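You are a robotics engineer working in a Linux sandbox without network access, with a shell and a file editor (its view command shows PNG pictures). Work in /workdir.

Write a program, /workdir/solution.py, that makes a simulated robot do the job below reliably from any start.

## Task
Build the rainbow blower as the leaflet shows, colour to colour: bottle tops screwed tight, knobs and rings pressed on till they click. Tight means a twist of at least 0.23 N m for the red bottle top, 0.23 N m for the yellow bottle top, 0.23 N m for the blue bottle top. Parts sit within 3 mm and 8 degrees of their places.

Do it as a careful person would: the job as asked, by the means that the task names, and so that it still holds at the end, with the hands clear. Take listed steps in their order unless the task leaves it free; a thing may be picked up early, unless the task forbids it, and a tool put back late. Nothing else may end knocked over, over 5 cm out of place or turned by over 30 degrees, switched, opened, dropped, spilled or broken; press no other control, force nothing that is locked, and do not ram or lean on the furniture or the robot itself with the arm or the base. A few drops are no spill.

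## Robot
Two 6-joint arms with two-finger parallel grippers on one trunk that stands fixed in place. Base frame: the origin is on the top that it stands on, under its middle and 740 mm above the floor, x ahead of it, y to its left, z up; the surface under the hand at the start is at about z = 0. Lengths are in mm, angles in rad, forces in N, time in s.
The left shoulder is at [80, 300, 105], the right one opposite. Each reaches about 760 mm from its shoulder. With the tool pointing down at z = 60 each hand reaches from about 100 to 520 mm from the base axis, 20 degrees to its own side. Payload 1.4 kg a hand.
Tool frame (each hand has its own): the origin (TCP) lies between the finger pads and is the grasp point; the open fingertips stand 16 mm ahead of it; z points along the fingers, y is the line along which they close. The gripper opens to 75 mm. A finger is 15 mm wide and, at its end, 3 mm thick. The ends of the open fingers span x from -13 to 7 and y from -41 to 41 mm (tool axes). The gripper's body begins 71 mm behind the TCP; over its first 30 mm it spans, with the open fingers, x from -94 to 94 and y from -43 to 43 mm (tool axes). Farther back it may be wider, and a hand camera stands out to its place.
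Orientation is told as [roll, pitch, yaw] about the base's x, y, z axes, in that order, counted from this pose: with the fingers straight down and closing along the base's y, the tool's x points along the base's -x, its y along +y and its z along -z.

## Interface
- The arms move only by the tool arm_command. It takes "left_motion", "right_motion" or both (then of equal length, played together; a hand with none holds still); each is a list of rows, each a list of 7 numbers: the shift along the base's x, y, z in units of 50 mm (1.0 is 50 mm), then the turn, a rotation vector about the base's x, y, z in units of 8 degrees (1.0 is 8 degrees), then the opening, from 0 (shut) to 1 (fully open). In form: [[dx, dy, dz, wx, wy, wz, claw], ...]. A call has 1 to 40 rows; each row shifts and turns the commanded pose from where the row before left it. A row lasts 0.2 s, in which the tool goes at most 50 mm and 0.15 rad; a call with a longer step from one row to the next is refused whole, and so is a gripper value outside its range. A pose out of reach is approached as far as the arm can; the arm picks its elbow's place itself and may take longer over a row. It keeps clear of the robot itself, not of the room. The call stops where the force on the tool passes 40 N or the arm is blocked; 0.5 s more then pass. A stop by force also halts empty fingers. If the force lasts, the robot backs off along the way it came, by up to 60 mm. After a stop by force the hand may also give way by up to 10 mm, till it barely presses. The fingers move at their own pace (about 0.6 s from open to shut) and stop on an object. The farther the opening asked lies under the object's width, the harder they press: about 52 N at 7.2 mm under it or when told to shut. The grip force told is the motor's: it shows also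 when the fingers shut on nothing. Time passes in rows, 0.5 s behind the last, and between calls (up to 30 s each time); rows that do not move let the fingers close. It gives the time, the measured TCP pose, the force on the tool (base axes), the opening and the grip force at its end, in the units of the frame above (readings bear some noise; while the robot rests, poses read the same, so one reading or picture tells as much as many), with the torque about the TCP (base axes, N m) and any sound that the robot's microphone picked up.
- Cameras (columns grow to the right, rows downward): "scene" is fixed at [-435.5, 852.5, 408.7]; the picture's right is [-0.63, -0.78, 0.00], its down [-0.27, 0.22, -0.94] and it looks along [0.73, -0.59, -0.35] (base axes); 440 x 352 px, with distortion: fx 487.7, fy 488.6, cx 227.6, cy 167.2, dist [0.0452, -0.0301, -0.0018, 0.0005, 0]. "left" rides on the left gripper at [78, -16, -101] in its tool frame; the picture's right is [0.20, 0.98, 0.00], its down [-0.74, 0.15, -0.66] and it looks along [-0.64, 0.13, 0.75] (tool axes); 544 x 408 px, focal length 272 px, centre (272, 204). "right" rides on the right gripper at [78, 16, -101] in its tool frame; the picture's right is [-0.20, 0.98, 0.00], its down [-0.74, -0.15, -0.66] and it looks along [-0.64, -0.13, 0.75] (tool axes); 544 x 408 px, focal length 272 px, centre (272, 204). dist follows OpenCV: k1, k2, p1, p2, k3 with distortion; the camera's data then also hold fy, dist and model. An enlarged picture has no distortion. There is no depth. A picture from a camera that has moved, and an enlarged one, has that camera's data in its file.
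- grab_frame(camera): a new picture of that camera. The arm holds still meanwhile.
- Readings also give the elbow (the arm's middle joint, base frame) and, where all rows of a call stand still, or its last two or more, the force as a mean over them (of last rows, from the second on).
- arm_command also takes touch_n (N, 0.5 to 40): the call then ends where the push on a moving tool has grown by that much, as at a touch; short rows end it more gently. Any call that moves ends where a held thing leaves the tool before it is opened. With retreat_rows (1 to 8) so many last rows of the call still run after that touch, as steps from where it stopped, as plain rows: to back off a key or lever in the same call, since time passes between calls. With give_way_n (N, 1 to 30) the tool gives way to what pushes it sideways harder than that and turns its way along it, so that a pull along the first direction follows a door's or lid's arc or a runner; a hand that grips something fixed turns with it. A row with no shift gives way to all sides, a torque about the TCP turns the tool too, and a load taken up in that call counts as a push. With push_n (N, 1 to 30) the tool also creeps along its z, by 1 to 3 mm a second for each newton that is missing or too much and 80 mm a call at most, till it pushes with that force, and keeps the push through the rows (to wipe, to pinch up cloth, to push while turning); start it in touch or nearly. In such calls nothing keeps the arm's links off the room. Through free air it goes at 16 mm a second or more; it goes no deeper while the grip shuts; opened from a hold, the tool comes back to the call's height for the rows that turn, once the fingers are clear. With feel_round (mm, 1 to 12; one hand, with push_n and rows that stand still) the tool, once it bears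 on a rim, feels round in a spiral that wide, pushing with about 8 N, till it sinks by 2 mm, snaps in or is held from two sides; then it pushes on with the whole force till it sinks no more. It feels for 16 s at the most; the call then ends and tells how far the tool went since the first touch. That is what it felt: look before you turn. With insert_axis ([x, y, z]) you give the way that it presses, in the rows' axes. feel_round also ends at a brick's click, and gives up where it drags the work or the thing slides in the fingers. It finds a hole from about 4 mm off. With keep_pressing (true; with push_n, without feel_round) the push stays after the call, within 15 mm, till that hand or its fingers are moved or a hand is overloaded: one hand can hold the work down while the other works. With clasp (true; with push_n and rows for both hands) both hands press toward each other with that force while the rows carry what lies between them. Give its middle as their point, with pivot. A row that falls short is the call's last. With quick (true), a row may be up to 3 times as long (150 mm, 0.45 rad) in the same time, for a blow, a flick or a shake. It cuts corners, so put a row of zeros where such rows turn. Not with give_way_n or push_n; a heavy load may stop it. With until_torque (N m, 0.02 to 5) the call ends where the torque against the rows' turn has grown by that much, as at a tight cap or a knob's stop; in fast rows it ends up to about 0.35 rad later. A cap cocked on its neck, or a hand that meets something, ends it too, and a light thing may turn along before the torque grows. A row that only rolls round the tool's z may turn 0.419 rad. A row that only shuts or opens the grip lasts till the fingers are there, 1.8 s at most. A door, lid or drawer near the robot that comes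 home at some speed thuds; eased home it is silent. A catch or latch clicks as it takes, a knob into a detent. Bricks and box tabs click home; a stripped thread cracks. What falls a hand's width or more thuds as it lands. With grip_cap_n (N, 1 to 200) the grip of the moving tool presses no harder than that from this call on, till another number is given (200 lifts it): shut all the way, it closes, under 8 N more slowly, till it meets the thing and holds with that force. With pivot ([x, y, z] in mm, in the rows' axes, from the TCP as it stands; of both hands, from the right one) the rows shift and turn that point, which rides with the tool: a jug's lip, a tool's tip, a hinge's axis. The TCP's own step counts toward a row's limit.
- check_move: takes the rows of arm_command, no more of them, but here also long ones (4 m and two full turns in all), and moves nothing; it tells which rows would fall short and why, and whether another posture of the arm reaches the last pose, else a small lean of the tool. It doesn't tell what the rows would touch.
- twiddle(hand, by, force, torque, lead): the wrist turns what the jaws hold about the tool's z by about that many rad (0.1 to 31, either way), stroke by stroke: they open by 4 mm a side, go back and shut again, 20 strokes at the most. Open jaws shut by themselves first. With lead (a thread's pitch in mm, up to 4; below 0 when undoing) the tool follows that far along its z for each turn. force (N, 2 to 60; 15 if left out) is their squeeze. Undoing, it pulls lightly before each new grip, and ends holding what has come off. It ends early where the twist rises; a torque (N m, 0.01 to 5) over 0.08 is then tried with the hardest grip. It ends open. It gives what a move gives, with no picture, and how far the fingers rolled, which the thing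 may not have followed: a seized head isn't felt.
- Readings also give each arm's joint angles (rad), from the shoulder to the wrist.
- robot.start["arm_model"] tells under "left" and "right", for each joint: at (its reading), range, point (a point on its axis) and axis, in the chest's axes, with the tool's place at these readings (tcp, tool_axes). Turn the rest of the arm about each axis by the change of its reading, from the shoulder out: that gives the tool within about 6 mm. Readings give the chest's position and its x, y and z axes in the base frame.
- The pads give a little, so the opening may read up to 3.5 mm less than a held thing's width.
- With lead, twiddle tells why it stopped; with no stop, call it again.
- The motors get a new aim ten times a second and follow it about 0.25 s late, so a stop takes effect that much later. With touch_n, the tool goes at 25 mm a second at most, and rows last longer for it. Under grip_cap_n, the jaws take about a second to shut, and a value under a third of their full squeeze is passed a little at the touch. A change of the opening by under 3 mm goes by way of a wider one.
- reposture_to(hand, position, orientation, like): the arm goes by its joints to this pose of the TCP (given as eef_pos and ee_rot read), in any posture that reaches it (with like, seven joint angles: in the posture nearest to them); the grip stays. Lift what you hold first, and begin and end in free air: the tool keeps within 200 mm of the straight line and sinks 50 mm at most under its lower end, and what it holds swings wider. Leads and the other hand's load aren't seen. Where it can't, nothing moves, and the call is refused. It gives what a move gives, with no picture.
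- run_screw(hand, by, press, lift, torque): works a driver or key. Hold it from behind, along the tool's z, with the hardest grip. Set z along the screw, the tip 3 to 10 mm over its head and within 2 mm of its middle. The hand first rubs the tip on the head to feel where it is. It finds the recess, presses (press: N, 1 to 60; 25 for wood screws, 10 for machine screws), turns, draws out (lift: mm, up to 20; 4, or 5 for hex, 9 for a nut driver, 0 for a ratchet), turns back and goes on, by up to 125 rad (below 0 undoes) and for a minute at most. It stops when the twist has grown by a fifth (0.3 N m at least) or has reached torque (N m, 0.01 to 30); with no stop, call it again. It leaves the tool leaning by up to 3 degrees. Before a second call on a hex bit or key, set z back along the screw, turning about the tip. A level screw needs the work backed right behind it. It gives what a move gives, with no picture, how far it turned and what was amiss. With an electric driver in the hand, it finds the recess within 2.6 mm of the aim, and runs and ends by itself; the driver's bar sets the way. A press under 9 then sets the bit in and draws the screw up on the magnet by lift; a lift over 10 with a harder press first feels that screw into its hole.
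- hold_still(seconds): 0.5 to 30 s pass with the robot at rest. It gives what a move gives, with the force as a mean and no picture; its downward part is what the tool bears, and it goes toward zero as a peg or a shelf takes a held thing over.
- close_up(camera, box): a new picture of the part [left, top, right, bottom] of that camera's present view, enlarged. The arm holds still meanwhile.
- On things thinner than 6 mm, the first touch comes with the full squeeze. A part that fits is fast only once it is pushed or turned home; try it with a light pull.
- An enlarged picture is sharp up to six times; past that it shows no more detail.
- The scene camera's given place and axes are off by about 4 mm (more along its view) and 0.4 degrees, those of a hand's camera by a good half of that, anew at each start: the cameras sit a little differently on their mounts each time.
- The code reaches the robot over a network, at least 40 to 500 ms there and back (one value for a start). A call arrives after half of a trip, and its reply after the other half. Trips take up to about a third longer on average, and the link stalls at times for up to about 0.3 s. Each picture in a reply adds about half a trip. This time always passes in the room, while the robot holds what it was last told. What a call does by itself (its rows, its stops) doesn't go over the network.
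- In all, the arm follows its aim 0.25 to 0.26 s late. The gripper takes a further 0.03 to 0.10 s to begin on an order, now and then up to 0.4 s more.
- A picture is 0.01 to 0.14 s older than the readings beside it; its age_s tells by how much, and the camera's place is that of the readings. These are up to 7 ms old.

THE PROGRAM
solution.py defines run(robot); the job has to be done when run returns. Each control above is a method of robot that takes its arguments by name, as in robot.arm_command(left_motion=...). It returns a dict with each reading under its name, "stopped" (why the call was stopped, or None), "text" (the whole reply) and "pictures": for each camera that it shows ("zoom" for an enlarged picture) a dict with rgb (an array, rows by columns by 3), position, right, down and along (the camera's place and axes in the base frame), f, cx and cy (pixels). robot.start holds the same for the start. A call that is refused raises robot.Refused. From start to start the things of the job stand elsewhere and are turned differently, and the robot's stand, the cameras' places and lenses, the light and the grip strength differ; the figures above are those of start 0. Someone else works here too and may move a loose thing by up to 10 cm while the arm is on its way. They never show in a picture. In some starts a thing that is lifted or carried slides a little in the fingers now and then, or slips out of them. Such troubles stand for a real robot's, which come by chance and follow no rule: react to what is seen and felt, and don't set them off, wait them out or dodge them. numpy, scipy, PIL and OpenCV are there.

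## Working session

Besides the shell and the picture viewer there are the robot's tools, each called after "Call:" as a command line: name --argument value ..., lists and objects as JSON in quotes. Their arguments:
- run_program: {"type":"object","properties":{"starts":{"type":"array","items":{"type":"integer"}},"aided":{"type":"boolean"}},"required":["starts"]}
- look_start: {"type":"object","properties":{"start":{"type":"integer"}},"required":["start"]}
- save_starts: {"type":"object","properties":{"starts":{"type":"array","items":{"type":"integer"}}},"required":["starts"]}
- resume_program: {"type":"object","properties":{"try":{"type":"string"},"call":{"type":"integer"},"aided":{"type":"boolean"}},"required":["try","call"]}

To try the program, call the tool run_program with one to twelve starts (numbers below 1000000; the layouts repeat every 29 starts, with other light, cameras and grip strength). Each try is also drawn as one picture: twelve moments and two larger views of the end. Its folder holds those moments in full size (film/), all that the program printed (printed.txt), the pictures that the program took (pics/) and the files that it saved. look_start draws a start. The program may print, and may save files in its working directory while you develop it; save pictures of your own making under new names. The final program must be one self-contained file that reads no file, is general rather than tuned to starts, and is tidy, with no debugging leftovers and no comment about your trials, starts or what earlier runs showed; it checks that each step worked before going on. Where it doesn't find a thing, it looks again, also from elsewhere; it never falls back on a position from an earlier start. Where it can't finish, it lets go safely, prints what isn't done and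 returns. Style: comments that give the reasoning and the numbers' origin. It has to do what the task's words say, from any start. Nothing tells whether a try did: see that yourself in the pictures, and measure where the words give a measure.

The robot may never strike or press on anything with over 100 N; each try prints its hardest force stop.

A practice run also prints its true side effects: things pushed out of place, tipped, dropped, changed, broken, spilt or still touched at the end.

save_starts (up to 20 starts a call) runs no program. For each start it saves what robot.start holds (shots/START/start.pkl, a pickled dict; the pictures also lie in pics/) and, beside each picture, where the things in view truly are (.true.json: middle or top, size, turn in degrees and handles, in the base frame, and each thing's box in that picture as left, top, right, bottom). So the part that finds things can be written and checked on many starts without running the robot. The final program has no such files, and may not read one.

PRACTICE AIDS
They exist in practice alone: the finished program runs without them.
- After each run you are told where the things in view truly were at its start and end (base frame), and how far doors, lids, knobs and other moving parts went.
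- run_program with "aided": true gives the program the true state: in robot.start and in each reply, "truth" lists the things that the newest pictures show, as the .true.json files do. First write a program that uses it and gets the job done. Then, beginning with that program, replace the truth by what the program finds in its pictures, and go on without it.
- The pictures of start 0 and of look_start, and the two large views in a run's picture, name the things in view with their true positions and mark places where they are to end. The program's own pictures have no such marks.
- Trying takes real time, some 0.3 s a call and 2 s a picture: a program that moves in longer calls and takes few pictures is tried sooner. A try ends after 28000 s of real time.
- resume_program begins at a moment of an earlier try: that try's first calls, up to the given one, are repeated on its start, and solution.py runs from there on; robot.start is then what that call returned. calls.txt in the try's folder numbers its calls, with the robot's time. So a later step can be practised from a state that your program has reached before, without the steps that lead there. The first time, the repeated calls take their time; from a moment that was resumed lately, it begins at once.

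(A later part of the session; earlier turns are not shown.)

```bash
cd /workdir && wc -l src/* tools/* exp/*.py && cat src/00_head.py src/10_kin.py src/20_arm.py
```

```text
  105 src/00_head.py
   54 src/10_kin.py
  152 src/20_arm.py
  100 src/30_things.py
  343 src/40_vision.py
  247 src/50_world.py
  140 src/60_plan.py
   39 tools/devwrap.py
   30 tools/layout.py
   48 tools/lib.py
   39 tools/meas.py
    3 tools/mk.sh
   15 tools/mont.py
   37 exp/base.py
   29 exp/dims.py
   16 exp/e1.py
   27 exp/kin0.py
   25 exp/surv.py
   25 exp/truecal.py
  115 exp/vis0.py
 1589 total
"""Builds the rainbow blower: knobs, check valves, bottle tops, terry pads, clamp rings.

The joint readings put a hand several millimetres and degrees beside its true place, while the
parts fit within about one millimetre. So the program
  1. looks over the table with both hand cameras, fits a shape model to every part it sees, and
     works out each arm's reading errors from how these sightings agree (World);
  2. fetches the parts in the leaflet's order along paths checked against that map (Planner);
  3. measures the held part and its seat in one and the same picture, where the arm's errors
     cancel, joins them by feel, and looks again to confirm the result (Builder).

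Lengths are in mm and angles in rad. A pose is a 4 x 4 matrix. The "hand frame" is the tool frame
turned over: origin at the TCP, z up the fingers, y along their closing line, x away from the
camera. A hand that points straight down and looks ahead therefore has the base's axes.
"""
import cv2
import numpy as np
from scipy.sparse.csgraph import dijkstra
from scipy.spatial.transform import Rotation

X, Y, Z = 0, 1, 2
DEG = np.pi / 180


class Trouble(Exception):
    """A step didn't work; the text says what was seen or felt."""


# ---------------------------------------------------------------------------------------------
# Poses
# ---------------------------------------------------------------------------------------------

def norm(v):
    return np.linalg.norm(v, axis=-1)


def unit(v):
    v = np.asarray(v, float)
    return v / np.maximum(norm(v), 1e-12)[..., None]


def shift(x=0., y=0., z=0.):
    """The pose (or stack of poses) that only shifts."""
    x, y, z = np.broadcast_arrays(x, y, z)
    pose = np.tile(np.eye(4), x.shape + (1, 1))
    pose[..., X, 3], pose[..., Y, 3], pose[..., Z, 3] = x, y, z
    return pose


def about(axis, angle):
    """The pose (or stack of poses) that only turns about X, Y or Z."""
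    angle = np.asarray(angle, float)
    i, j = (axis + 1) % 3, (axis + 2) % 3
    pose = np.tile(np.eye(4), angle.shape + (1, 1))
    pose[..., i, i] = pose[..., j, j] = np.cos(angle)
    pose[..., j, i] = np.sin(angle)
    pose[..., i, j] = -np.sin(angle)
    return pose


def make_pose(axes, place):
    pose = np.eye(4)
    pose[:3, :3], pose[:3, 3] = Rotation.from_matrix(axes).as_matrix(), place
    return pose


def inverse(pose):
    return np.linalg.inv(pose)


def apply(pose, points):
    return points @ np.swapaxes(pose[..., :3, :3], -1, -2) + (
        pose[:3, 3] if pose.ndim == 2 else pose[..., None, :3, 3])


def gap(start, end):
    """Shift and rotation vector, in the outer axes, that take one pose to another."""
    turn = Rotation.from_matrix(end[..., :3, :3] @ np.swapaxes(start[..., :3, :3], -1, -2))
    return np.concatenate([end[..., :3, 3] - start[..., :3, 3], turn.as_rotvec()], -1)


def nudge(pose, step):
    """The opposite of gap: the pose after such a shift and turn."""
    turned = Rotation.from_rotvec(step[3:]).as_matrix() @ pose[:3, :3]
    return make_pose(turned, pose[:3, 3] + step[:3])


def with_axis(pose, axis):
    """The pose after the least turn that lays its z along the axis."""
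    normal = np.cross(pose[:3, Z], axis)
    angle = np.arctan2(norm(normal), pose[:3, Z] @ axis)
    return nudge(pose, np.r_[0, 0, 0, unit(normal) * angle])


def tilt(pose):
    return np.arccos(np.clip(pose[Z, Z], -1, 1))


def heading(pose):
    return np.arctan2(pose[..., Y, X], pose[..., X, X])


def wrap(angle):
    return (angle + np.pi) % (2 * np.pi) - np.pi


# ---------------------------------------------------------------------------------------------
# The arm's geometry (link lengths and joint ranges as in robot.start["arm_model"])
# ---------------------------------------------------------------------------------------------

FOOT = {'left': np.array([60., 300., 0.]), 'right': np.array([60., -300., 0.])}
SHOULDER_OUT, SHOULDER_UP, UPPER_ARM, FOREARM, WRIST_DROP = 20., 105., 264., 252.2, 74.
FOREARM_KINK = 0.2402                     # between the elbow's reading and the forearm's line
WRIST = np.array([44., 0., 166.3])        # where the last two axes meet, in the hand frame
JOINT_LOW = np.array([-2.5, -1.536, 0.035, -1.536, -1.536, -2.059])
JOINT_HIGH = np.array([2.5, 2.059, 3.054, 1.536, 1.536, 2.059])
TOOL_TO_HAND = np.diag([-1., 1., -1., 1.])
FULL_OPENING = 75.


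def links(side, q):
    """Poses of upper arm, forearm, both wrist links and hand for joint angles q[..., 6]."""
    upper = (shift(*FOOT[side]) @ about(Z, q[..., 0]) @ shift(SHOULDER_OUT, 0, SHOULDER_UP)
             @ about(Y, q[..., 1]))
    fore = upper @ shift(z=UPPER_ARM) @ about(Y, q[..., 2] - FOREARM_KINK)
    pitch = fore @ shift(z=FOREARM) @ about(Y, q[..., 3] + FOREARM_KINK - np.pi)
    yaw = pitch @ shift(z=-WRIST_DROP) @ about(X, q[..., 4])
    return upper, fore, pitch, yaw, yaw @ about(Z, q[..., 5]) @ shift(*-WRIST)


def hand_pose(side, q):
    return links(side, q)[-1]


def joints_for(side, pose):
    """Joint angles (elbow up) for hand poses; not a number where the wrist is out of reach."""
    wrist = pose[..., :3, :3] @ WRIST + pose[..., :3, 3] - FOOT[side]
    swing = np.arctan2(wrist[..., Y], wrist[..., X])
    rest = about(Z, -swing) @ pose
    pitch = np.arctan2(rest[..., X, Z], rest[..., Z, Z])
    yaw = -np.arcsin(np.clip(rest[..., Y, Z], -1, 1))
    roll = np.arctan2(rest[..., Y, X], rest[..., Y, Y])
    out = norm(wrist[..., :2]) + WRIST_DROP * np.sin(pitch) - SHOULDER_OUT
    up = wrist[..., Z] + WRIST_DROP * np.cos(pitch) - SHOULDER_UP
    cosine = (out ** 2 + up ** 2 - UPPER_ARM ** 2 - FOREARM ** 2) / (2 * UPPER_ARM * FOREARM)
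    bend = np.arccos(np.where(abs(cosine) < 1, cosine, np.nan))
    shoulder = np.arctan2(out, up) - np.arctan2(FOREARM * np.sin(bend),
                                                UPPER_ARM + FOREARM * np.cos(bend))
    elbow = bend + FOREARM_KINK
    return np.stack([swing, shoulder, elbow, pitch + np.pi - shoulder - elbow, yaw, roll], -1)


def joint_room(q):
    """How far the tightest joint is from its limit; negative for a pose out of reach.

    A nearly straight elbow counts as a limit too, as small shifts need large turns there."""
    room = np.minimum(q - JOINT_LOW, JOINT_HIGH - q).min(-1)
    return np.nan_to_num(np.minimum(room, q[..., 2] - FOREARM_KINK - 0.3), nan=-1.)


# ---------------------------------------------------------------------------------------------
# Moving an arm
# ---------------------------------------------------------------------------------------------

# What is unknown about an arm, and its likely size: six joint offsets (most in the wrist), the sag
# of shoulder and elbow, the shift and tilt of the arm's frame, the shift and turn of the camera.
ERROR_SIZE = np.r_[np.array([0.5, 0.8, 0.8, 4, 2, 2, 0.5, 0.3]) * DEG, 1.5, 1.5, 2.5, 0.3 * DEG, 1 * DEG,
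                   0.6, 0.6, 0.6, [0.25 * DEG] * 3]
HOME = np.array([0., 0.45, 1.3, 1.39, 0., 0.])    # joints near which the TCP's place reads true
# A joint rests about this far behind its command, on the side that it came from.
FRICTION_LAG = np.array([4., 8., 6., 6., 5., 8.]) / 1000
ROW_SHIFT, ROW_TURN, MOST_ROWS = 50., 8 * DEG, 40       # units and limit of arm_command


def camera_pose(picture):
    return make_pose(np.array([picture[k] for k in ('right', 'down', 'along')]).T,
                     picture['position'])


class Arm:
    """One arm. Poses are true ones; joint angles are as the motors read them."""

    def __init__(self, robot, side):
        self.robot, self.side = robot, side
        model = robot.start['arm_model'][side]
        hand = make_pose(np.array(model['tool_axes']).T, model['tcp']) @ TOOL_TO_HAND
        camera = camera_pose(robot.start['pictures'][side])
        self.mount = self.told_mount = inverse(shift(z=SHOULDER_UP) @ hand) @ camera
        self.set_error(np.zeros(len(ERROR_SIZE)))
        self.held = None                   # the Thing in the fingers ...
        self.grasp = None                  # ... and its pose in the hand frame
        self.claw = 1.                     # the opening asked for, as arm_command takes it
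        self.take_readings(robot.start)
        self.forget_command()

    def take_readings(self, reply):
        self.reply = reply
        axes = Rotation.from_euler('xyz', reply[self.side + '_ee_rot']).as_matrix()
        self.read = joints_for(self.side, make_pose(axes, reply[self.side + '_eef_pos']))
        self.opening = reply[self.side + '_opening']

    def forget_command(self):
        """After a stop, or a call that steers by itself, the robot goes on from where it is."""
        self.command = self.read.copy()
        self.strain = np.zeros(6)          # how much of each joint's friction is taken up

    @staticmethod
    def true_joints(read, error):
        fore = np.sin(read[..., 1] + read[..., 2] - FOREARM_KINK)
        sag = np.stack([error[..., 6] * (np.sin(read[..., 1]) + fore - 1.4),
                        error[..., 7] * (fore - 1)], -1)
        return read + error[..., :6] + sag @ np.eye(6)[1:3]

    def true_frame(self, error):
        """The pose that takes the arm's own frame to the base frame."""
        read = hand_pose(self.side, HOME)[:3, 3] + error[..., 8:11]
        true = hand_pose(self.side, self.true_joints(HOME, error))[..., :3, 3]
        return shift(*read.T) @ about(X, error[..., 11]) @ about(Y, error[..., 12]) @ shift(*-true.T)

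    def true_mount(self, error):
        return (shift(*error[..., 13:16].T) @ about(X, error[..., 16]) @ about(Y, error[..., 17])
                @ about(Z, error[..., 18]) @ self.mount)

    def set_error(self, error):
        self.error, self.frame = error, self.true_frame(error)

    def links_at(self, read):
        return [self.frame @ link for link in links(self.side, self.true_joints(read, self.error))]

    def pose_at(self, read):
        return self.links_at(read)[-1]

    def joints_at(self, pose):
        """What the joints read when the hand truly has that pose."""
        true = joints_for(self.side, inverse(self.frame) @ pose)
        near = true - self.error[:6]
        return near + true - self.true_joints(near, self.error)

    @property
    def pose(self):
        return self.pose_at(self.read)

    def camera(self, read, error):
        return (self.true_frame(error) @ hand_pose(self.side, self.true_joints(read, error))
                @ self.true_mount(error))

    def play(self, commands, rest=0, **options):
        """Sends joint commands as one row each, then rest rows that stand still."""
        commands = np.vstack([self.command, *commands])
        commands = np.vstack([commands] + [commands[-1]] * max(rest, 2 - len(commands)))
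        for first in range(0, len(commands) - 1, MOST_ROWS):
            part = commands[first:first + MOST_ROWS + 1]
            poses = hand_pose(self.side, part)
            steps = gap(poses[:-1], poses[1:]) / np.repeat([ROW_SHIFT, ROW_TURN], 3)
            rows = [step + [self.claw] for step in steps.tolist()]
            before, ordered = self.read, self.command
            self.take_readings(self.robot.arm_command(**{self.side + '_motion': rows}, **options))
            if self.reply['stopped']:
                self.forget_command()
                break
            self.command = part[-1].copy()
            # A joint that has moved drags its full lag; one that hasn't has taken up a part.
            last_way = part[-1] - part[max(0, len(part) - rest - 4)]
            self.strain = np.clip(self.strain + self.command - ordered - (self.read - before),
                                  -FRICTION_LAG, FRICTION_LAG)
            moved = (abs(self.read - before) > 0.002) | (abs(last_way) > 3 * FRICTION_LAG)
            way = np.where(abs(last_way) > 3 * FRICTION_LAG, last_way, self.read - before)
            self.strain[moved] = (np.sign(way) * FRICTION_LAG)[moved]
        return self.reply

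    def rows_between(self, start, end, speed):
        """Joint commands along a straight line in joint space, at speed in mm/s at the most."""
        fine = hand_pose(self.side, np.linspace(start, end, 9))
        steps = gap(fine[:-1], fine[1:])
        count = 8 * max(norm(steps[:, :3]).max() / (0.2 * speed), norm(steps[:, 3:]).max() / 0.135)
        return list(np.linspace(start, end, int(count) + 2)[1:])

    def travel(self, corners, speed=220.):
        """A free move through corners in joint space; it ends a few millimetres off."""
        commands = []
        for start, end in zip([self.command, *corners], corners):
            commands += self.rows_between(start, end, speed) + [end]    # a pause keeps the corner
        self.play(commands)
        if self.reply['stopped']:
            raise Trouble(f'the {self.side} arm was stopped: {self.reply["stopped"]}')

    def glide(self, pose, speed=60., rest=1, **options):
        """A straight move, with each joint's command led by the lag that its friction causes."""
        start, step = self.pose, gap(self.pose, pose)
        count = int(max(norm(step[:3]) / (0.2 * speed), norm(step[3:]) / 0.1)) + 1
        path = self.joints_at(np.array([nudge(start, step * k / count) for k in range(1, count + 1)]))
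        if not np.isfinite(path).all():
            raise Trouble(f'the {self.side} arm would have to go beyond its reach')
        ways = np.sign(path[-1] - self.read) * (abs(path[-1] - self.read) > 0.0006)
        lead = self.command - self.read + abs(ways) * (ways * FRICTION_LAG - self.strain)
        return self.play(np.clip(path + lead, JOINT_LOW, JOINT_HIGH), rest, **options)

    def settle(self, pose, point, within, speed=60., tries=4):
        """Glides to a pose, and again till a point of the hand is within that many mm of its aim."""
        for _ in range(tries):
            self.glide(pose, speed)
            miss = (pose - self.pose)[:3] @ np.r_[point, 1]
            note('settle', miss, (self.joints_at(pose) - self.read) * 1000, (self.command - self.read) * 1000)
            if self.reply['stopped'] or norm(miss) < within:
                break
        return miss

    def set_fingers(self, width, **options):
        self.claw = float(np.clip(width / FULL_OPENING, 0, 1))
        return self.play([], rest=2, **options)
```

```bash
cd /workdir && cat src/30_things.py src/40_vision.py
```

```text
# ---------------------------------------------------------------------------------------------
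# The kit (sizes measured in enlarged pictures of the parts)
# ---------------------------------------------------------------------------------------------

RED, YELLOW, BLUE, WHITE = range(4)
COLOUR_NAMES = ('red', 'yellow', 'blue', 'white')
OWN, DULL, UNSURE, NOTHING = -1, -2, -3, -4     # the thing's colour; none of these; either; air

# A shape is a stack of tubes: inner radius, outer radius, foot, top, colour. Its origin is the
# middle of its foot as it stands in the leaflet. Of a bottle top only the band is drawn, the rest
# is clear. The upright side of a valve mirrors the mat, so its colour is unsure.
SHAPES = {
    'knob': [(0, 11.35, 0.5, 15.8, OWN), (0, 11.9, 15.8, 18.2, OWN), (0, 11.2, 18.2, 19.2, OWN)],
    'valve': [(0, 13.3, 0, 2.1, UNSURE), (7.5, 13.3, 2.1, 2.3, OWN), (0, 7, 2.3, 25.7, UNSURE),
              (0, 7, 25.7, 25.9, OWN), (0, 5.6, 25.9, 27.7, OWN)],
    'bottle': [(26.2, 26.4, 55, 71.6, OWN)],
    'pad': [(0, 23, 0, 7.4, DULL), (0, 26.1, 7.4, 10.2, OWN)],
    'ring': [(26.8, 29.4, 0.5, 2, OWN), (26.8, 30.05, 2, 19.1, OWN), (22.7, 30, 19.1, 20.1, OWN)],
    'socket': [(14.05, 18.25, 0, 12.7, OWN), (14.7, 18.3, 12.7, 13.5, OWN)],
    'spindle': [(13.3, 17.05, 0, 0.2, OWN), (0, 4, 0, 12, UNSURE)],
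}
# Outer radius and height of the whole body, for keeping clear of it.
BULK = {'knob': (12., 20.), 'valve': (13.5, 28.), 'bottle': (26.5, 84.), 'pad': (26., 13.),
        'ring': (30.25, 21.)}
# The air box's origin is on the table under the yellow socket; x runs from red to blue.
BOX_TOP, SOCKET_PITCH, SPINDLE_ROW = 32., 95., -59.
BOX_MIDDLE, BOX_HALF = (0., -22., 16.), (135., 60., 16.)


def on_box(fitting, colour):
    """Where that colour's 'socket' or 'spindle' stands on the box."""
    return shift((colour - YELLOW) * SOCKET_PITCH, SPINDLE_ROW * (fitting == 'spindle'), BOX_TOP)


def tubes_of(kind, colour, place=(0, 0, 0)):
    x, y, z = place
    return [(x, y, inner, outer, foot + z, top + z, colour if shade == OWN else shade)
            for inner, outer, foot, top, shade in SHAPES[kind]]


class Thing:
    def __init__(self, kind, colour, pose):
        self.kind, self.colour, self.pose = kind, colour, pose
        self.mounted = None                # once built in: its pose on the box
        if kind == 'box':
            tubes = [(x, BOX_MIDDLE[Y], 0, BOX_HALF[Y], 0, BOX_TOP - 0.3, DULL) for x in (-75, 0, 75)]
            for fitting in ('socket', 'spindle'):
                for hue in (RED, YELLOW, BLUE):
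                    tubes += tubes_of(fitting, hue, on_box(fitting, hue)[:3, 3])
        else:
            tubes = tubes_of(kind, colour)
        self.tubes = np.array(tubes, float)
        self.radius = (norm(self.tubes[:, :2]) + self.tubes[:, 3]).max()
        painted = self.tubes[self.tubes[:, 6] >= 0]
        self.paint_height = painted[painted[:, 3].argmax(), 4:6].mean()

    def __str__(self):
        words = {'knob': 'knob', 'valve': 'check valve', 'bottle': 'bottle top',
                 'pad': 'terry pad', 'ring': 'clamp ring', 'box': 'air box'}
        shade = '' if self.colour in (None, WHITE) else COLOUR_NAMES[self.colour] + ' '
        return shade + words.get(self.kind, self.kind)

    def at(self, pose):
        return Thing(self.kind, self.colour, pose)

    @property
    def place(self):
        return self.pose[:3, 3]

    @property
    def paint_middle(self):
        return self.place + self.pose[:3, Z] * self.paint_height

    def meet(self, eye, rays):
        """For each ray from the eye: how far it runs to the thing (or inf), and the colour there."""
        eye, rays = (eye - self.place) @ self.pose[:3, :3], rays @ self.pose[:3, :3]
        x, y, inner, outer, foot, top, _ = self.tubes.T[:, :, None]
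        rise = np.where(abs(rays[:, Z]) < 1e-9, 1e-9, rays[:, Z])
        enter, leave = np.sort([(foot - eye[Z]) / rise, (top - eye[Z]) / rise], axis=0)
        dx, dy, flat = eye[X] - x, eye[Y] - y, rays[:, X] ** 2 + rays[:, Y] ** 2 + 1e-12
        closest = -(dx * rays[:, X] + dy * rays[:, Y]) / flat
        miss = dx ** 2 + dy ** 2 - closest ** 2 * flat
        wall, bore = (np.sqrt(np.maximum(r ** 2 - miss, 0) / flat) for r in (outer, inner))
        run = np.maximum(enter, closest - wall)
        run = np.where(abs(run - closest) < bore, closest + bore, run)
        run = np.where((wall > 0) & (run <= np.minimum(leave, closest + wall)) & (run > 0), run, np.inf)
        return run.min(0), self.tubes[run.argmin(0), 6].astype(int)


def cast(things, eye, rays):
    """For each ray: depth, colour and index of the first thing that it meets."""
    depth, colour = np.full(len(rays), np.inf), np.full(len(rays), NOTHING)
    owner = np.full(len(rays), -1)
    for index, thing in enumerate(things):
        run, shade = thing.meet(eye, rays)
        first = run < depth
        depth[first], colour[first], owner[first] = run[first], shade[first], index
    return depth, colour, owner


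# ---------------------------------------------------------------------------------------------
# Seeing
# ---------------------------------------------------------------------------------------------

MAT_TINT = np.array([-0.22, 0.])      # log(red / green), log(blue / green) of the mat in white light
# A finger in the hand frame, slice by slice: z, its far edge in x, its thickness. The near edge is
# at x = -7.
FINGER = [(-16., 5., 2.5), (12., 31., 7.), (54., 92., 23.5), (72., 94., 23.5)]


def tints(rgb):
    logs = np.log(rgb + 6)            # the 6 keeps the grain of dark pixels from passing for colour
    return logs[..., 0] - logs[..., 1], logs[..., 2] - logs[..., 1]


def mat_balance(rgb):
    """Gains that undo the light's and the camera's cast, and the mat's brightness in red."""
    a, b = tints(rgb[::4, ::4].astype(np.float32))
    mat = (a < -0.09) & (abs(b) < 0.25)
    if mat.mean() < 0.03:
        return np.ones(3, np.float32), float(np.median(rgb[..., 0]))
    cast_a, cast_b = np.clip(np.array([np.median(a[mat]), np.median(b[mat])]) - MAT_TINT, -0.15, 0.15)
    gains = np.exp(-np.float32([cast_a, 0, cast_b]))
    return gains, float(np.median(rgb[::4, ::4, 0][mat]) * gains[0])


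class View:
    """A picture of a hand camera, and where that camera truly was."""

    def __init__(self, arm, picture, whole=None):
        self.arm = arm
        self.read = joints_for(arm.side, camera_pose(picture) @ inverse(arm.told_mount))
        # An enlarged picture may show no mat, and takes its balance from the whole one.
        self.gains, self.mat = (whole.gains, whole.mat) if whole else mat_balance(picture['rgb'])
        self.rgb = picture['rgb'].astype(np.float32) * self.gains
        self.size = np.array(self.rgb.shape[1::-1])
        self.focal, self.centre = picture['f'], np.array([picture['cx'], picture['cy']]) - 0.5
        self.sightings = []
        self.opening = arm.opening
        self.locate()

    def locate(self):
        """Places the view by what is now known of the arm's errors."""
        self.pose = self.arm.camera(self.read, self.arm.error)
        self.axes, self.eye = self.pose[:3, :3], self.pose[:3, 3]
        self.hand_pose = self.arm.pose_at(self.read)
        self.hand, self.blobs = self.hand_mask(self.opening), {}

    def project(self, points):
        local = (points - self.eye) @ self.axes
        return local[..., :2] / np.maximum(local[..., 2:], 1) * self.focal + self.centre

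    def depth(self, points):
        return (points - self.eye) @ self.axes[:, Z]

    def rays(self, pixels):
        flat = (pixels - self.centre) / self.focal
        return np.concatenate([flat, np.ones(flat.shape[:-1] + (1,))], -1) @ self.axes.T

    def on_level(self, pixels, height):
        rays = self.rays(pixels)
        return self.eye + rays * ((height - self.eye[Z]) / np.minimum(rays[..., 2:], -0.02))

    def hand_mask(self, opening):
        """The pixels that the gripper may hide, with 1.2 mm to spare."""
        rail = max(40, opening / 2 + 23)
        solids = [np.array([(x, y, z) for x in (-6, 94) for y in (-rail, rail) for z in (68, 86)])]
        for way in (-1, 1):
            slices = [[(x, way * (opening / 2 + y), z) for x in (-7, far) for y in (0, thick)]
                      for z, far, thick in FINGER]
            solids += [np.array(low + high) for low, high in zip(slices[:-1], slices[1:])]
        mask = np.zeros(self.rgb.shape[:2], np.uint8)
        for solid in solids:
            grown = (solid[:, None] + 1.2 * np.vstack([np.eye(3), -np.eye(3)])).reshape(-1, 3)
            outline = np.clip(self.project(apply(self.hand_pose, grown)), -2e4, 2e4)
            cv2.fillConvexPoly(mask, cv2.convexHull(np.int32(np.round(outline))), 1)
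        return mask > 0

    def shows(self, pixels, border=0):
        """Whether pixels are inside the picture and not behind the gripper."""
        inside = ((pixels >= border) & (pixels <= self.size - 1 - border)).all(-1)
        column, row = np.moveaxis(np.int32(np.clip(np.round(pixels), 0, self.size - 1)), -1, 0)
        return inside & ~self.hand[row, column]

    def sample(self, pixels):
        pixels = pixels.astype(np.float32)
        return cv2.remap(self.rgb, pixels[..., 0], pixels[..., 1], cv2.INTER_LINEAR,
                         borderMode=cv2.BORDER_REPLICATE)

    def strength(self, rgb, colour):
        """Above 0 where pixels have that colour. The limits lie between the tints of the paints
        (red 1.2, -0.1; yellow 0.2, -1.4; blue -0.55, 0.6), the wood (0.4, -0.6) and the mat."""
        a, b = tints(rgb)
        if colour == RED:
            return a + np.minimum(b, 0) - 0.35
        if colour == YELLOW:
            return -b - 1.6 * np.maximum(a, 0) - 0.3
        if colour == BLUE:
            return b - 0.25
        neutral = 3 * np.minimum(np.minimum(a + 0.11, 0.2 - a), 0.25 - abs(b))
        return np.minimum(neutral, np.log((rgb[..., 0] + 1) / (1.05 * self.mat)))

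    def patches(self, colour):
        """The picture's connected patches of a colour, numbered from 1."""
        if colour not in self.blobs:
            mask = np.uint8((self.strength(self.rgb, colour) > 0) & ~self.hand)
            # Closing bridges glints on a bottle top and the holes in a valve's flange.
            mask = cv2.morphologyEx(mask, cv2.MORPH_CLOSE, np.ones((3, 3), np.uint8))
            self.blobs[colour] = cv2.connectedComponents(mask)[1].astype(np.int16)
        return self.blobs[colour]

    def near(self, thing, things):
        """Those of the things that may hide this one or adjoin it in the picture."""
        def cone(item):
            to = item.place + item.pose[:3, Z] * item.tubes[:, 5].max() / 2 - self.eye
            return unit(to), np.hypot(item.radius, item.tubes[:, 5].max() / 2) / norm(to)
        way, width = cone(thing)
        return [other for other in things if other is not thing
                and norm(cone(other)[0] - way) < 1.2 * (cone(other)[1] + width)]


class Match:
    """Compares the pixels that a thing should colour in a view with those that have its colour."""

    def __init__(self, view, thing, others=()):
        self.score = self.shown = 0.
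        self.numbers = []
        corners = [(x * r, y * r, z) for r, *ends in thing.tubes[:, 3:6]
                   for x in (-1, 1) for y in (-1, 1) for z in ends]
        corners = apply(thing.pose, np.array(corners))
        if view.depth(corners).min() < 20:
            return
        spots = view.project(corners)
        low, high = spots.min(0), spots.max(0)
        low, high, step = low - 0.15 * (high - low), high + 0.15 * (high - low), (high - low).max() / 44
        step = max(1, int(step))
        pixels = np.mgrid[int(low[0]):int(high[0]) + 1:step,
                          int(low[1]):int(high[1]) + 1:step].reshape(2, -1).T
        _, colour, owner = cast([thing, *others], view.eye, view.rays(pixels))
        due = (colour == thing.colour) & (owner == 0)
        whole = (thing.meet(view.eye, view.rays(pixels))[1] == thing.colour) if others else due
        judged = view.shows(pixels) & (colour != UNSURE) & ((colour != thing.colour) | due)
        pixels, due = pixels[judged], due[judged]
        if due.sum() < 8:
            return
        numbers = view.patches(thing.colour)[pixels[:, 1], pixels[:, 0]]
        self.numbers = np.unique(numbers[due & (numbers > 0)])
        seen = np.isin(numbers, self.numbers)
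        self.score = (seen & due).sum() / (seen | due).sum()
        self.shown = due.sum() / max(1, whole.sum())
        self.due, self.seen = pixels[due], pixels[seen]


def slide_onto(view, thing, others=(), rounds=3):
    """Shifts a guess on its level till its paint is centred on the patch that it overlaps."""
    match = Match(view, thing, others)
    for _ in range(rounds):
        if not len(match.numbers):
            break
        middle = thing.paint_middle
        aim = view.project(middle) + match.seen.mean(0) - match.due.mean(0)
        thing.pose = shift(*(view.on_level(aim, middle[Z]) - middle)) @ thing.pose
        match = Match(view, thing, others)
    return match


def outline(view, thing, others):
    """Points on the thing (in its frame) where its paint ends against something else, with the
    outward direction in the picture and the paint's colour."""
    eye = (view.eye - thing.place) @ thing.pose[:3, :3]
    points, ways, colours = [], [], []
    for x, y, inner, outer, foot, top, colour in thing.tubes[thing.tubes[:, 6] >= 0]:
        before = len(points)
        per_mm = view.focal / norm(eye - [x, y, foot]) / 3            # one point in three pixels
        for radius in {inner, outer} - {0}:
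            turn = np.linspace(0, 2 * np.pi, int(np.clip(2 * np.pi * radius * per_mm, 24, 100)), False)
            for z in (foot, top) if top - foot > 0.3 else (top,):
                points += list(np.c_[x + radius * np.cos(turn), y + radius * np.sin(turn), z + 0 * turn])
                ways += list(np.c_[-np.sin(turn), np.cos(turn), 0 * turn])
        away = np.hypot(eye[X] - x, eye[Y] - y)
        if away > outer and top - foot > 3:                           # the two sides of the wall
            for way in (-1, 1):
                turn = np.arctan2(eye[Y] - y, eye[X] - x) + way * np.arccos(outer / away)
                for z in np.linspace(foot, top, int(np.clip((top - foot) * per_mm / 2, 2, 16)) + 2)[1:-1]:
                    points.append((x + outer * np.cos(turn), y + outer * np.sin(turn), z))
                    ways.append((0, 0, 1))
        colours += [int(colour)] * (len(points) - before)
    points, ways, colours = np.array(points), np.array(ways), np.array(colours)
    placed = apply(thing.pose, points)
    pixels, depth = view.project(placed), view.depth(placed)
    normals = unit(view.project(apply(thing.pose, points + 0.05 * ways)) - pixels)[:, ::-1] * [1, -1]

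    def beside(distance):
        return cast([thing, *others], view.eye, view.rays(pixels + distance * normals))

    (_, left, left_owner), (_, right, right_owner) = beside(0.6), beside(-0.6)
    flipped = (left == colours) & (left_owner == 0)
    keep = flipped != ((right == colours) & (right_owner == 0))
    normals[flipped] *= -1
    (out_depth, outside, _), (_, inside, owner) = beside(2.5), beside(-1.5)
    keep &= (inside == colours) & (owner == 0) & (outside != colours) & (outside != UNSURE)
    keep &= (out_depth > depth - 3) & (depth > 20) & view.shows(pixels, 4)
    return points[keep], normals[keep], colours[keep]


def find_edges(view, pixels, normals, colours, reach):
    """How far along each normal the paint really ends, within reach pixels, and whether it does."""
    steps = np.arange(-reach - 1.5, reach + 1.6, 0.5)
    profile = view.sample(pixels[:, None] + steps[:, None] * normals[:, None])
    paint = np.zeros(profile.shape[:2], np.float32)
    for colour in set(colours):
        paint[colours == colour] = np.clip(view.strength(profile[colours == colour], colour), -0.3, 0.3)
    drop, steps = paint[:, :-6] - paint[:, 6:], steps[3:-3]
    best = (drop * (1 - 0.5 * abs(steps) / reach)).argmax(1)
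    found, offsets = drop[np.arange(len(best)), best] > 0.15, steps[best]
    # The edge lies where a blurred pixel is half paint and half background.
    steps = np.arange(-2.5, 2.51, 0.25)
    for _ in range(3):
        profile = view.sample(pixels[:, None] + (offsets[:, None] + steps)[..., None] * normals[:, None])
        dull = np.where(colours == WHITE, 0.5, 0.85)[:, None, None]     # hue counts more than shade
        profile = profile - dull * profile.mean(-1, keepdims=True)
        outside = profile[:, -3:].mean(1, keepdims=True)
        contrast = profile[:, :3].mean(1, keepdims=True) - outside
        share = ((profile - outside) * contrast).sum(-1) / ((contrast ** 2).sum(-1) + 1e-6)
        offsets = offsets + np.clip((np.clip(share, 0, 1)[:, 2:-2].mean(1) - 0.5) * 4.25, -1.2, 1.2)
    return offsets, found


class Fit:
    """Moves a thing till its outline lies on the edges in the views.

    doubt: how far the first guess may be off, in shift and turn along the base's axes.
    reaches: how far to look for the edges in each round, in pixels of a whole picture.
    A seventh unknown is the width by which blur and glare seem to swell the paint."""

    def __init__(self, views, thing, others, doubt, reaches=(5, 3, 2)):
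        guess, swell = thing.pose, 0.
        prior = np.diag(1 / np.r_[doubt, 0.3] ** 2)
        self.support, self.count, self.certainty = 0., 0, np.zeros((6, 6))
        for reach in reaches:
            edges, expected = [], 0
            for view in views:
                points, normals, colours = outline(view, thing, view.near(thing, others))
                expected += len(points)
                if len(points):
                    zoom = np.sqrt(view.focal / 272)
                    pixels = view.project(apply(thing.pose, points))
                    offsets, found = find_edges(view, pixels, normals, colours, round(reach * zoom ** 2))
                    edges.append((view, zoom, points[found], normals[found],
                                  (pixels + offsets[:, None] * normals)[found]))
            if sum(len(edge[2]) for edge in edges) < 8:
                self.support, self.count = 0., 0
                return
            for width in np.maximum(reach / np.array([2, 3.5, 5, 6.5]), 0.45):
                matrix, vector, self.count = np.zeros((7, 7)), np.zeros(7), 0
                for view, zoom, points, normals, targets in edges:
                    placed = apply(thing.pose, points)
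                    local = (placed - view.eye) @ view.axes
                    miss = ((targets - view.project(placed)) * normals).sum(1) / zoom - swell
                    slope = np.c_[normals, -(normals * local[:, :2]).sum(1) / local[:, Z]] @ view.axes.T
                    slope *= view.focal / local[:, 2:] / zoom
                    slope = np.c_[slope, np.cross(placed - thing.place, slope), np.ones(len(miss))]
                    weight = 1 / (1 + (miss / width) ** 2) ** 2 / (1.5 * width) ** 2
                    matrix += slope.T @ (slope * weight[:, None])
                    vector += slope.T @ (weight * miss)
                    self.count += int((abs(miss) < 0.8).sum())
                step = np.linalg.solve(matrix + prior, vector + prior @ np.r_[gap(thing.pose, guess), -swell])
                thing.pose, swell = nudge(thing.pose, step[:6]), swell + step[6]
            self.support = self.count / expected
        # What the edges alone say about the pose, as the inverse of a covariance.
        self.certainty = matrix[:6, :6] - np.outer(matrix[6, :6], matrix[6, :6]) / (matrix[6, 6] + prior[6, 6])


def spot_upright(view, slack):
    """All upright parts and box fittings that the view shows, each with its Fit.

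    slack: by how much the view's height over the table may be wrong."""
    found = []
    for colour in (RED, YELLOW, BLUE, WHITE):
        patches = view.patches(colour)
        areas = np.bincount(patches.ravel())
        explained = {0}
        for number in np.argsort(-areas):
            if number in explained or areas[number] < 24:
                continue
            pixels = np.argwhere(patches == number)[:, ::-1]
            tried = []
            for kind in ['valve'] if colour == WHITE else set(SHAPES) - {'valve'}:
                level = BOX_TOP if kind in ('socket', 'spindle') else 0.
                thing = Thing(kind, colour, np.eye(4))
                place = view.on_level(pixels.mean(0), level + thing.paint_height)
                if norm(place - view.eye) > 620:
                    continue
                across = np.ptp(view.on_level(pixels, level + thing.paint_height)
                                @ unit(np.cross(place - view.eye, [0, 0, 1]) + 1e-6))
                if 0.6 < across / (2 * thing.radius) < 1.45:
                    thing.pose = shift(place[X], place[Y], level)
                    tried.append((slide_onto(view, thing, rounds=2).score, level, thing))
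            fitted = []
            for score, level, thing in sorted(tried, key=lambda entry: -entry[0])[:2]:
                if score > 0.3:
                    fit = Fit([view], thing, [], [30, 30, slack / 2, slack / 600, slack / 600, 1])
                    match = Match(view, thing)
                    if (match.score > 0.58 and match.shown > 0.6 and fit.support > 0.5
                            and abs(thing.place[Z] - level) < slack + 8):
                        fitted.append((match.score + fit.support - abs(thing.place[Z] - level) / slack / 5,
                                       thing, fit, match))
            if fitted:
                _, thing, fit, match = max(fitted, key=lambda entry: entry[0])
                explained |= set(match.numbers)
                found.append((thing, fit))
    return found


def find_mount(arm, views):
    """Corrects the camera's place on the gripper by where it sees the open fingertips.

    The fingers stay put from view to view, so they are dark where every view is dark."""
    view = views[0]
    across, along = np.meshgrid(np.arange(-22, 22, 0.25), np.arange(22, -26, -0.25))
    matrix, vector = np.zeros((3, 3)), np.zeros(3)
    for way in (-1, 1):
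        tip = np.array([-4.7, way * (FULL_OPENING / 2 + 1), -15.7])      # its rounded corner
        end, root = view.project(apply(view.hand_pose, np.array([tip, tip + [0, 2 * way, 20]])))
        up = unit(end - root)
        pixels = end + across[..., None] * [-up[1], up[0]] + along[..., None] * up
        levels = np.array([v.sample(pixels)[..., 1] / v.mat for v in views])
        level = levels.max(0)
        limit = (np.median(level[:20]) + np.percentile(level[-30:], 10)) / 2
        numbers = cv2.connectedComponents(np.uint8(level < limit))[1]
        finger = numbers == np.bincount(numbers[-1], numbers[-1] > 0).argmax()
        row = np.argmax(finger.sum(1) >= 10)                  # 2.5 pixels: the tip's own width
        if not 4 < row < len(finger) - 20 or finger[row + 16].sum() > 70:
            return False
        ray = view.rays(pixels[row, int(np.flatnonzero(finger[row + 8]).mean())])
        ray = unit(ray @ view.hand_pose[:3, :3])
        square = np.eye(3) - np.outer(ray, ray)
        matrix += square
        vector += square @ tip
    arm.mount = make_pose(arm.mount[:3, :3], np.linalg.solve(matrix, vector))
    return True
```

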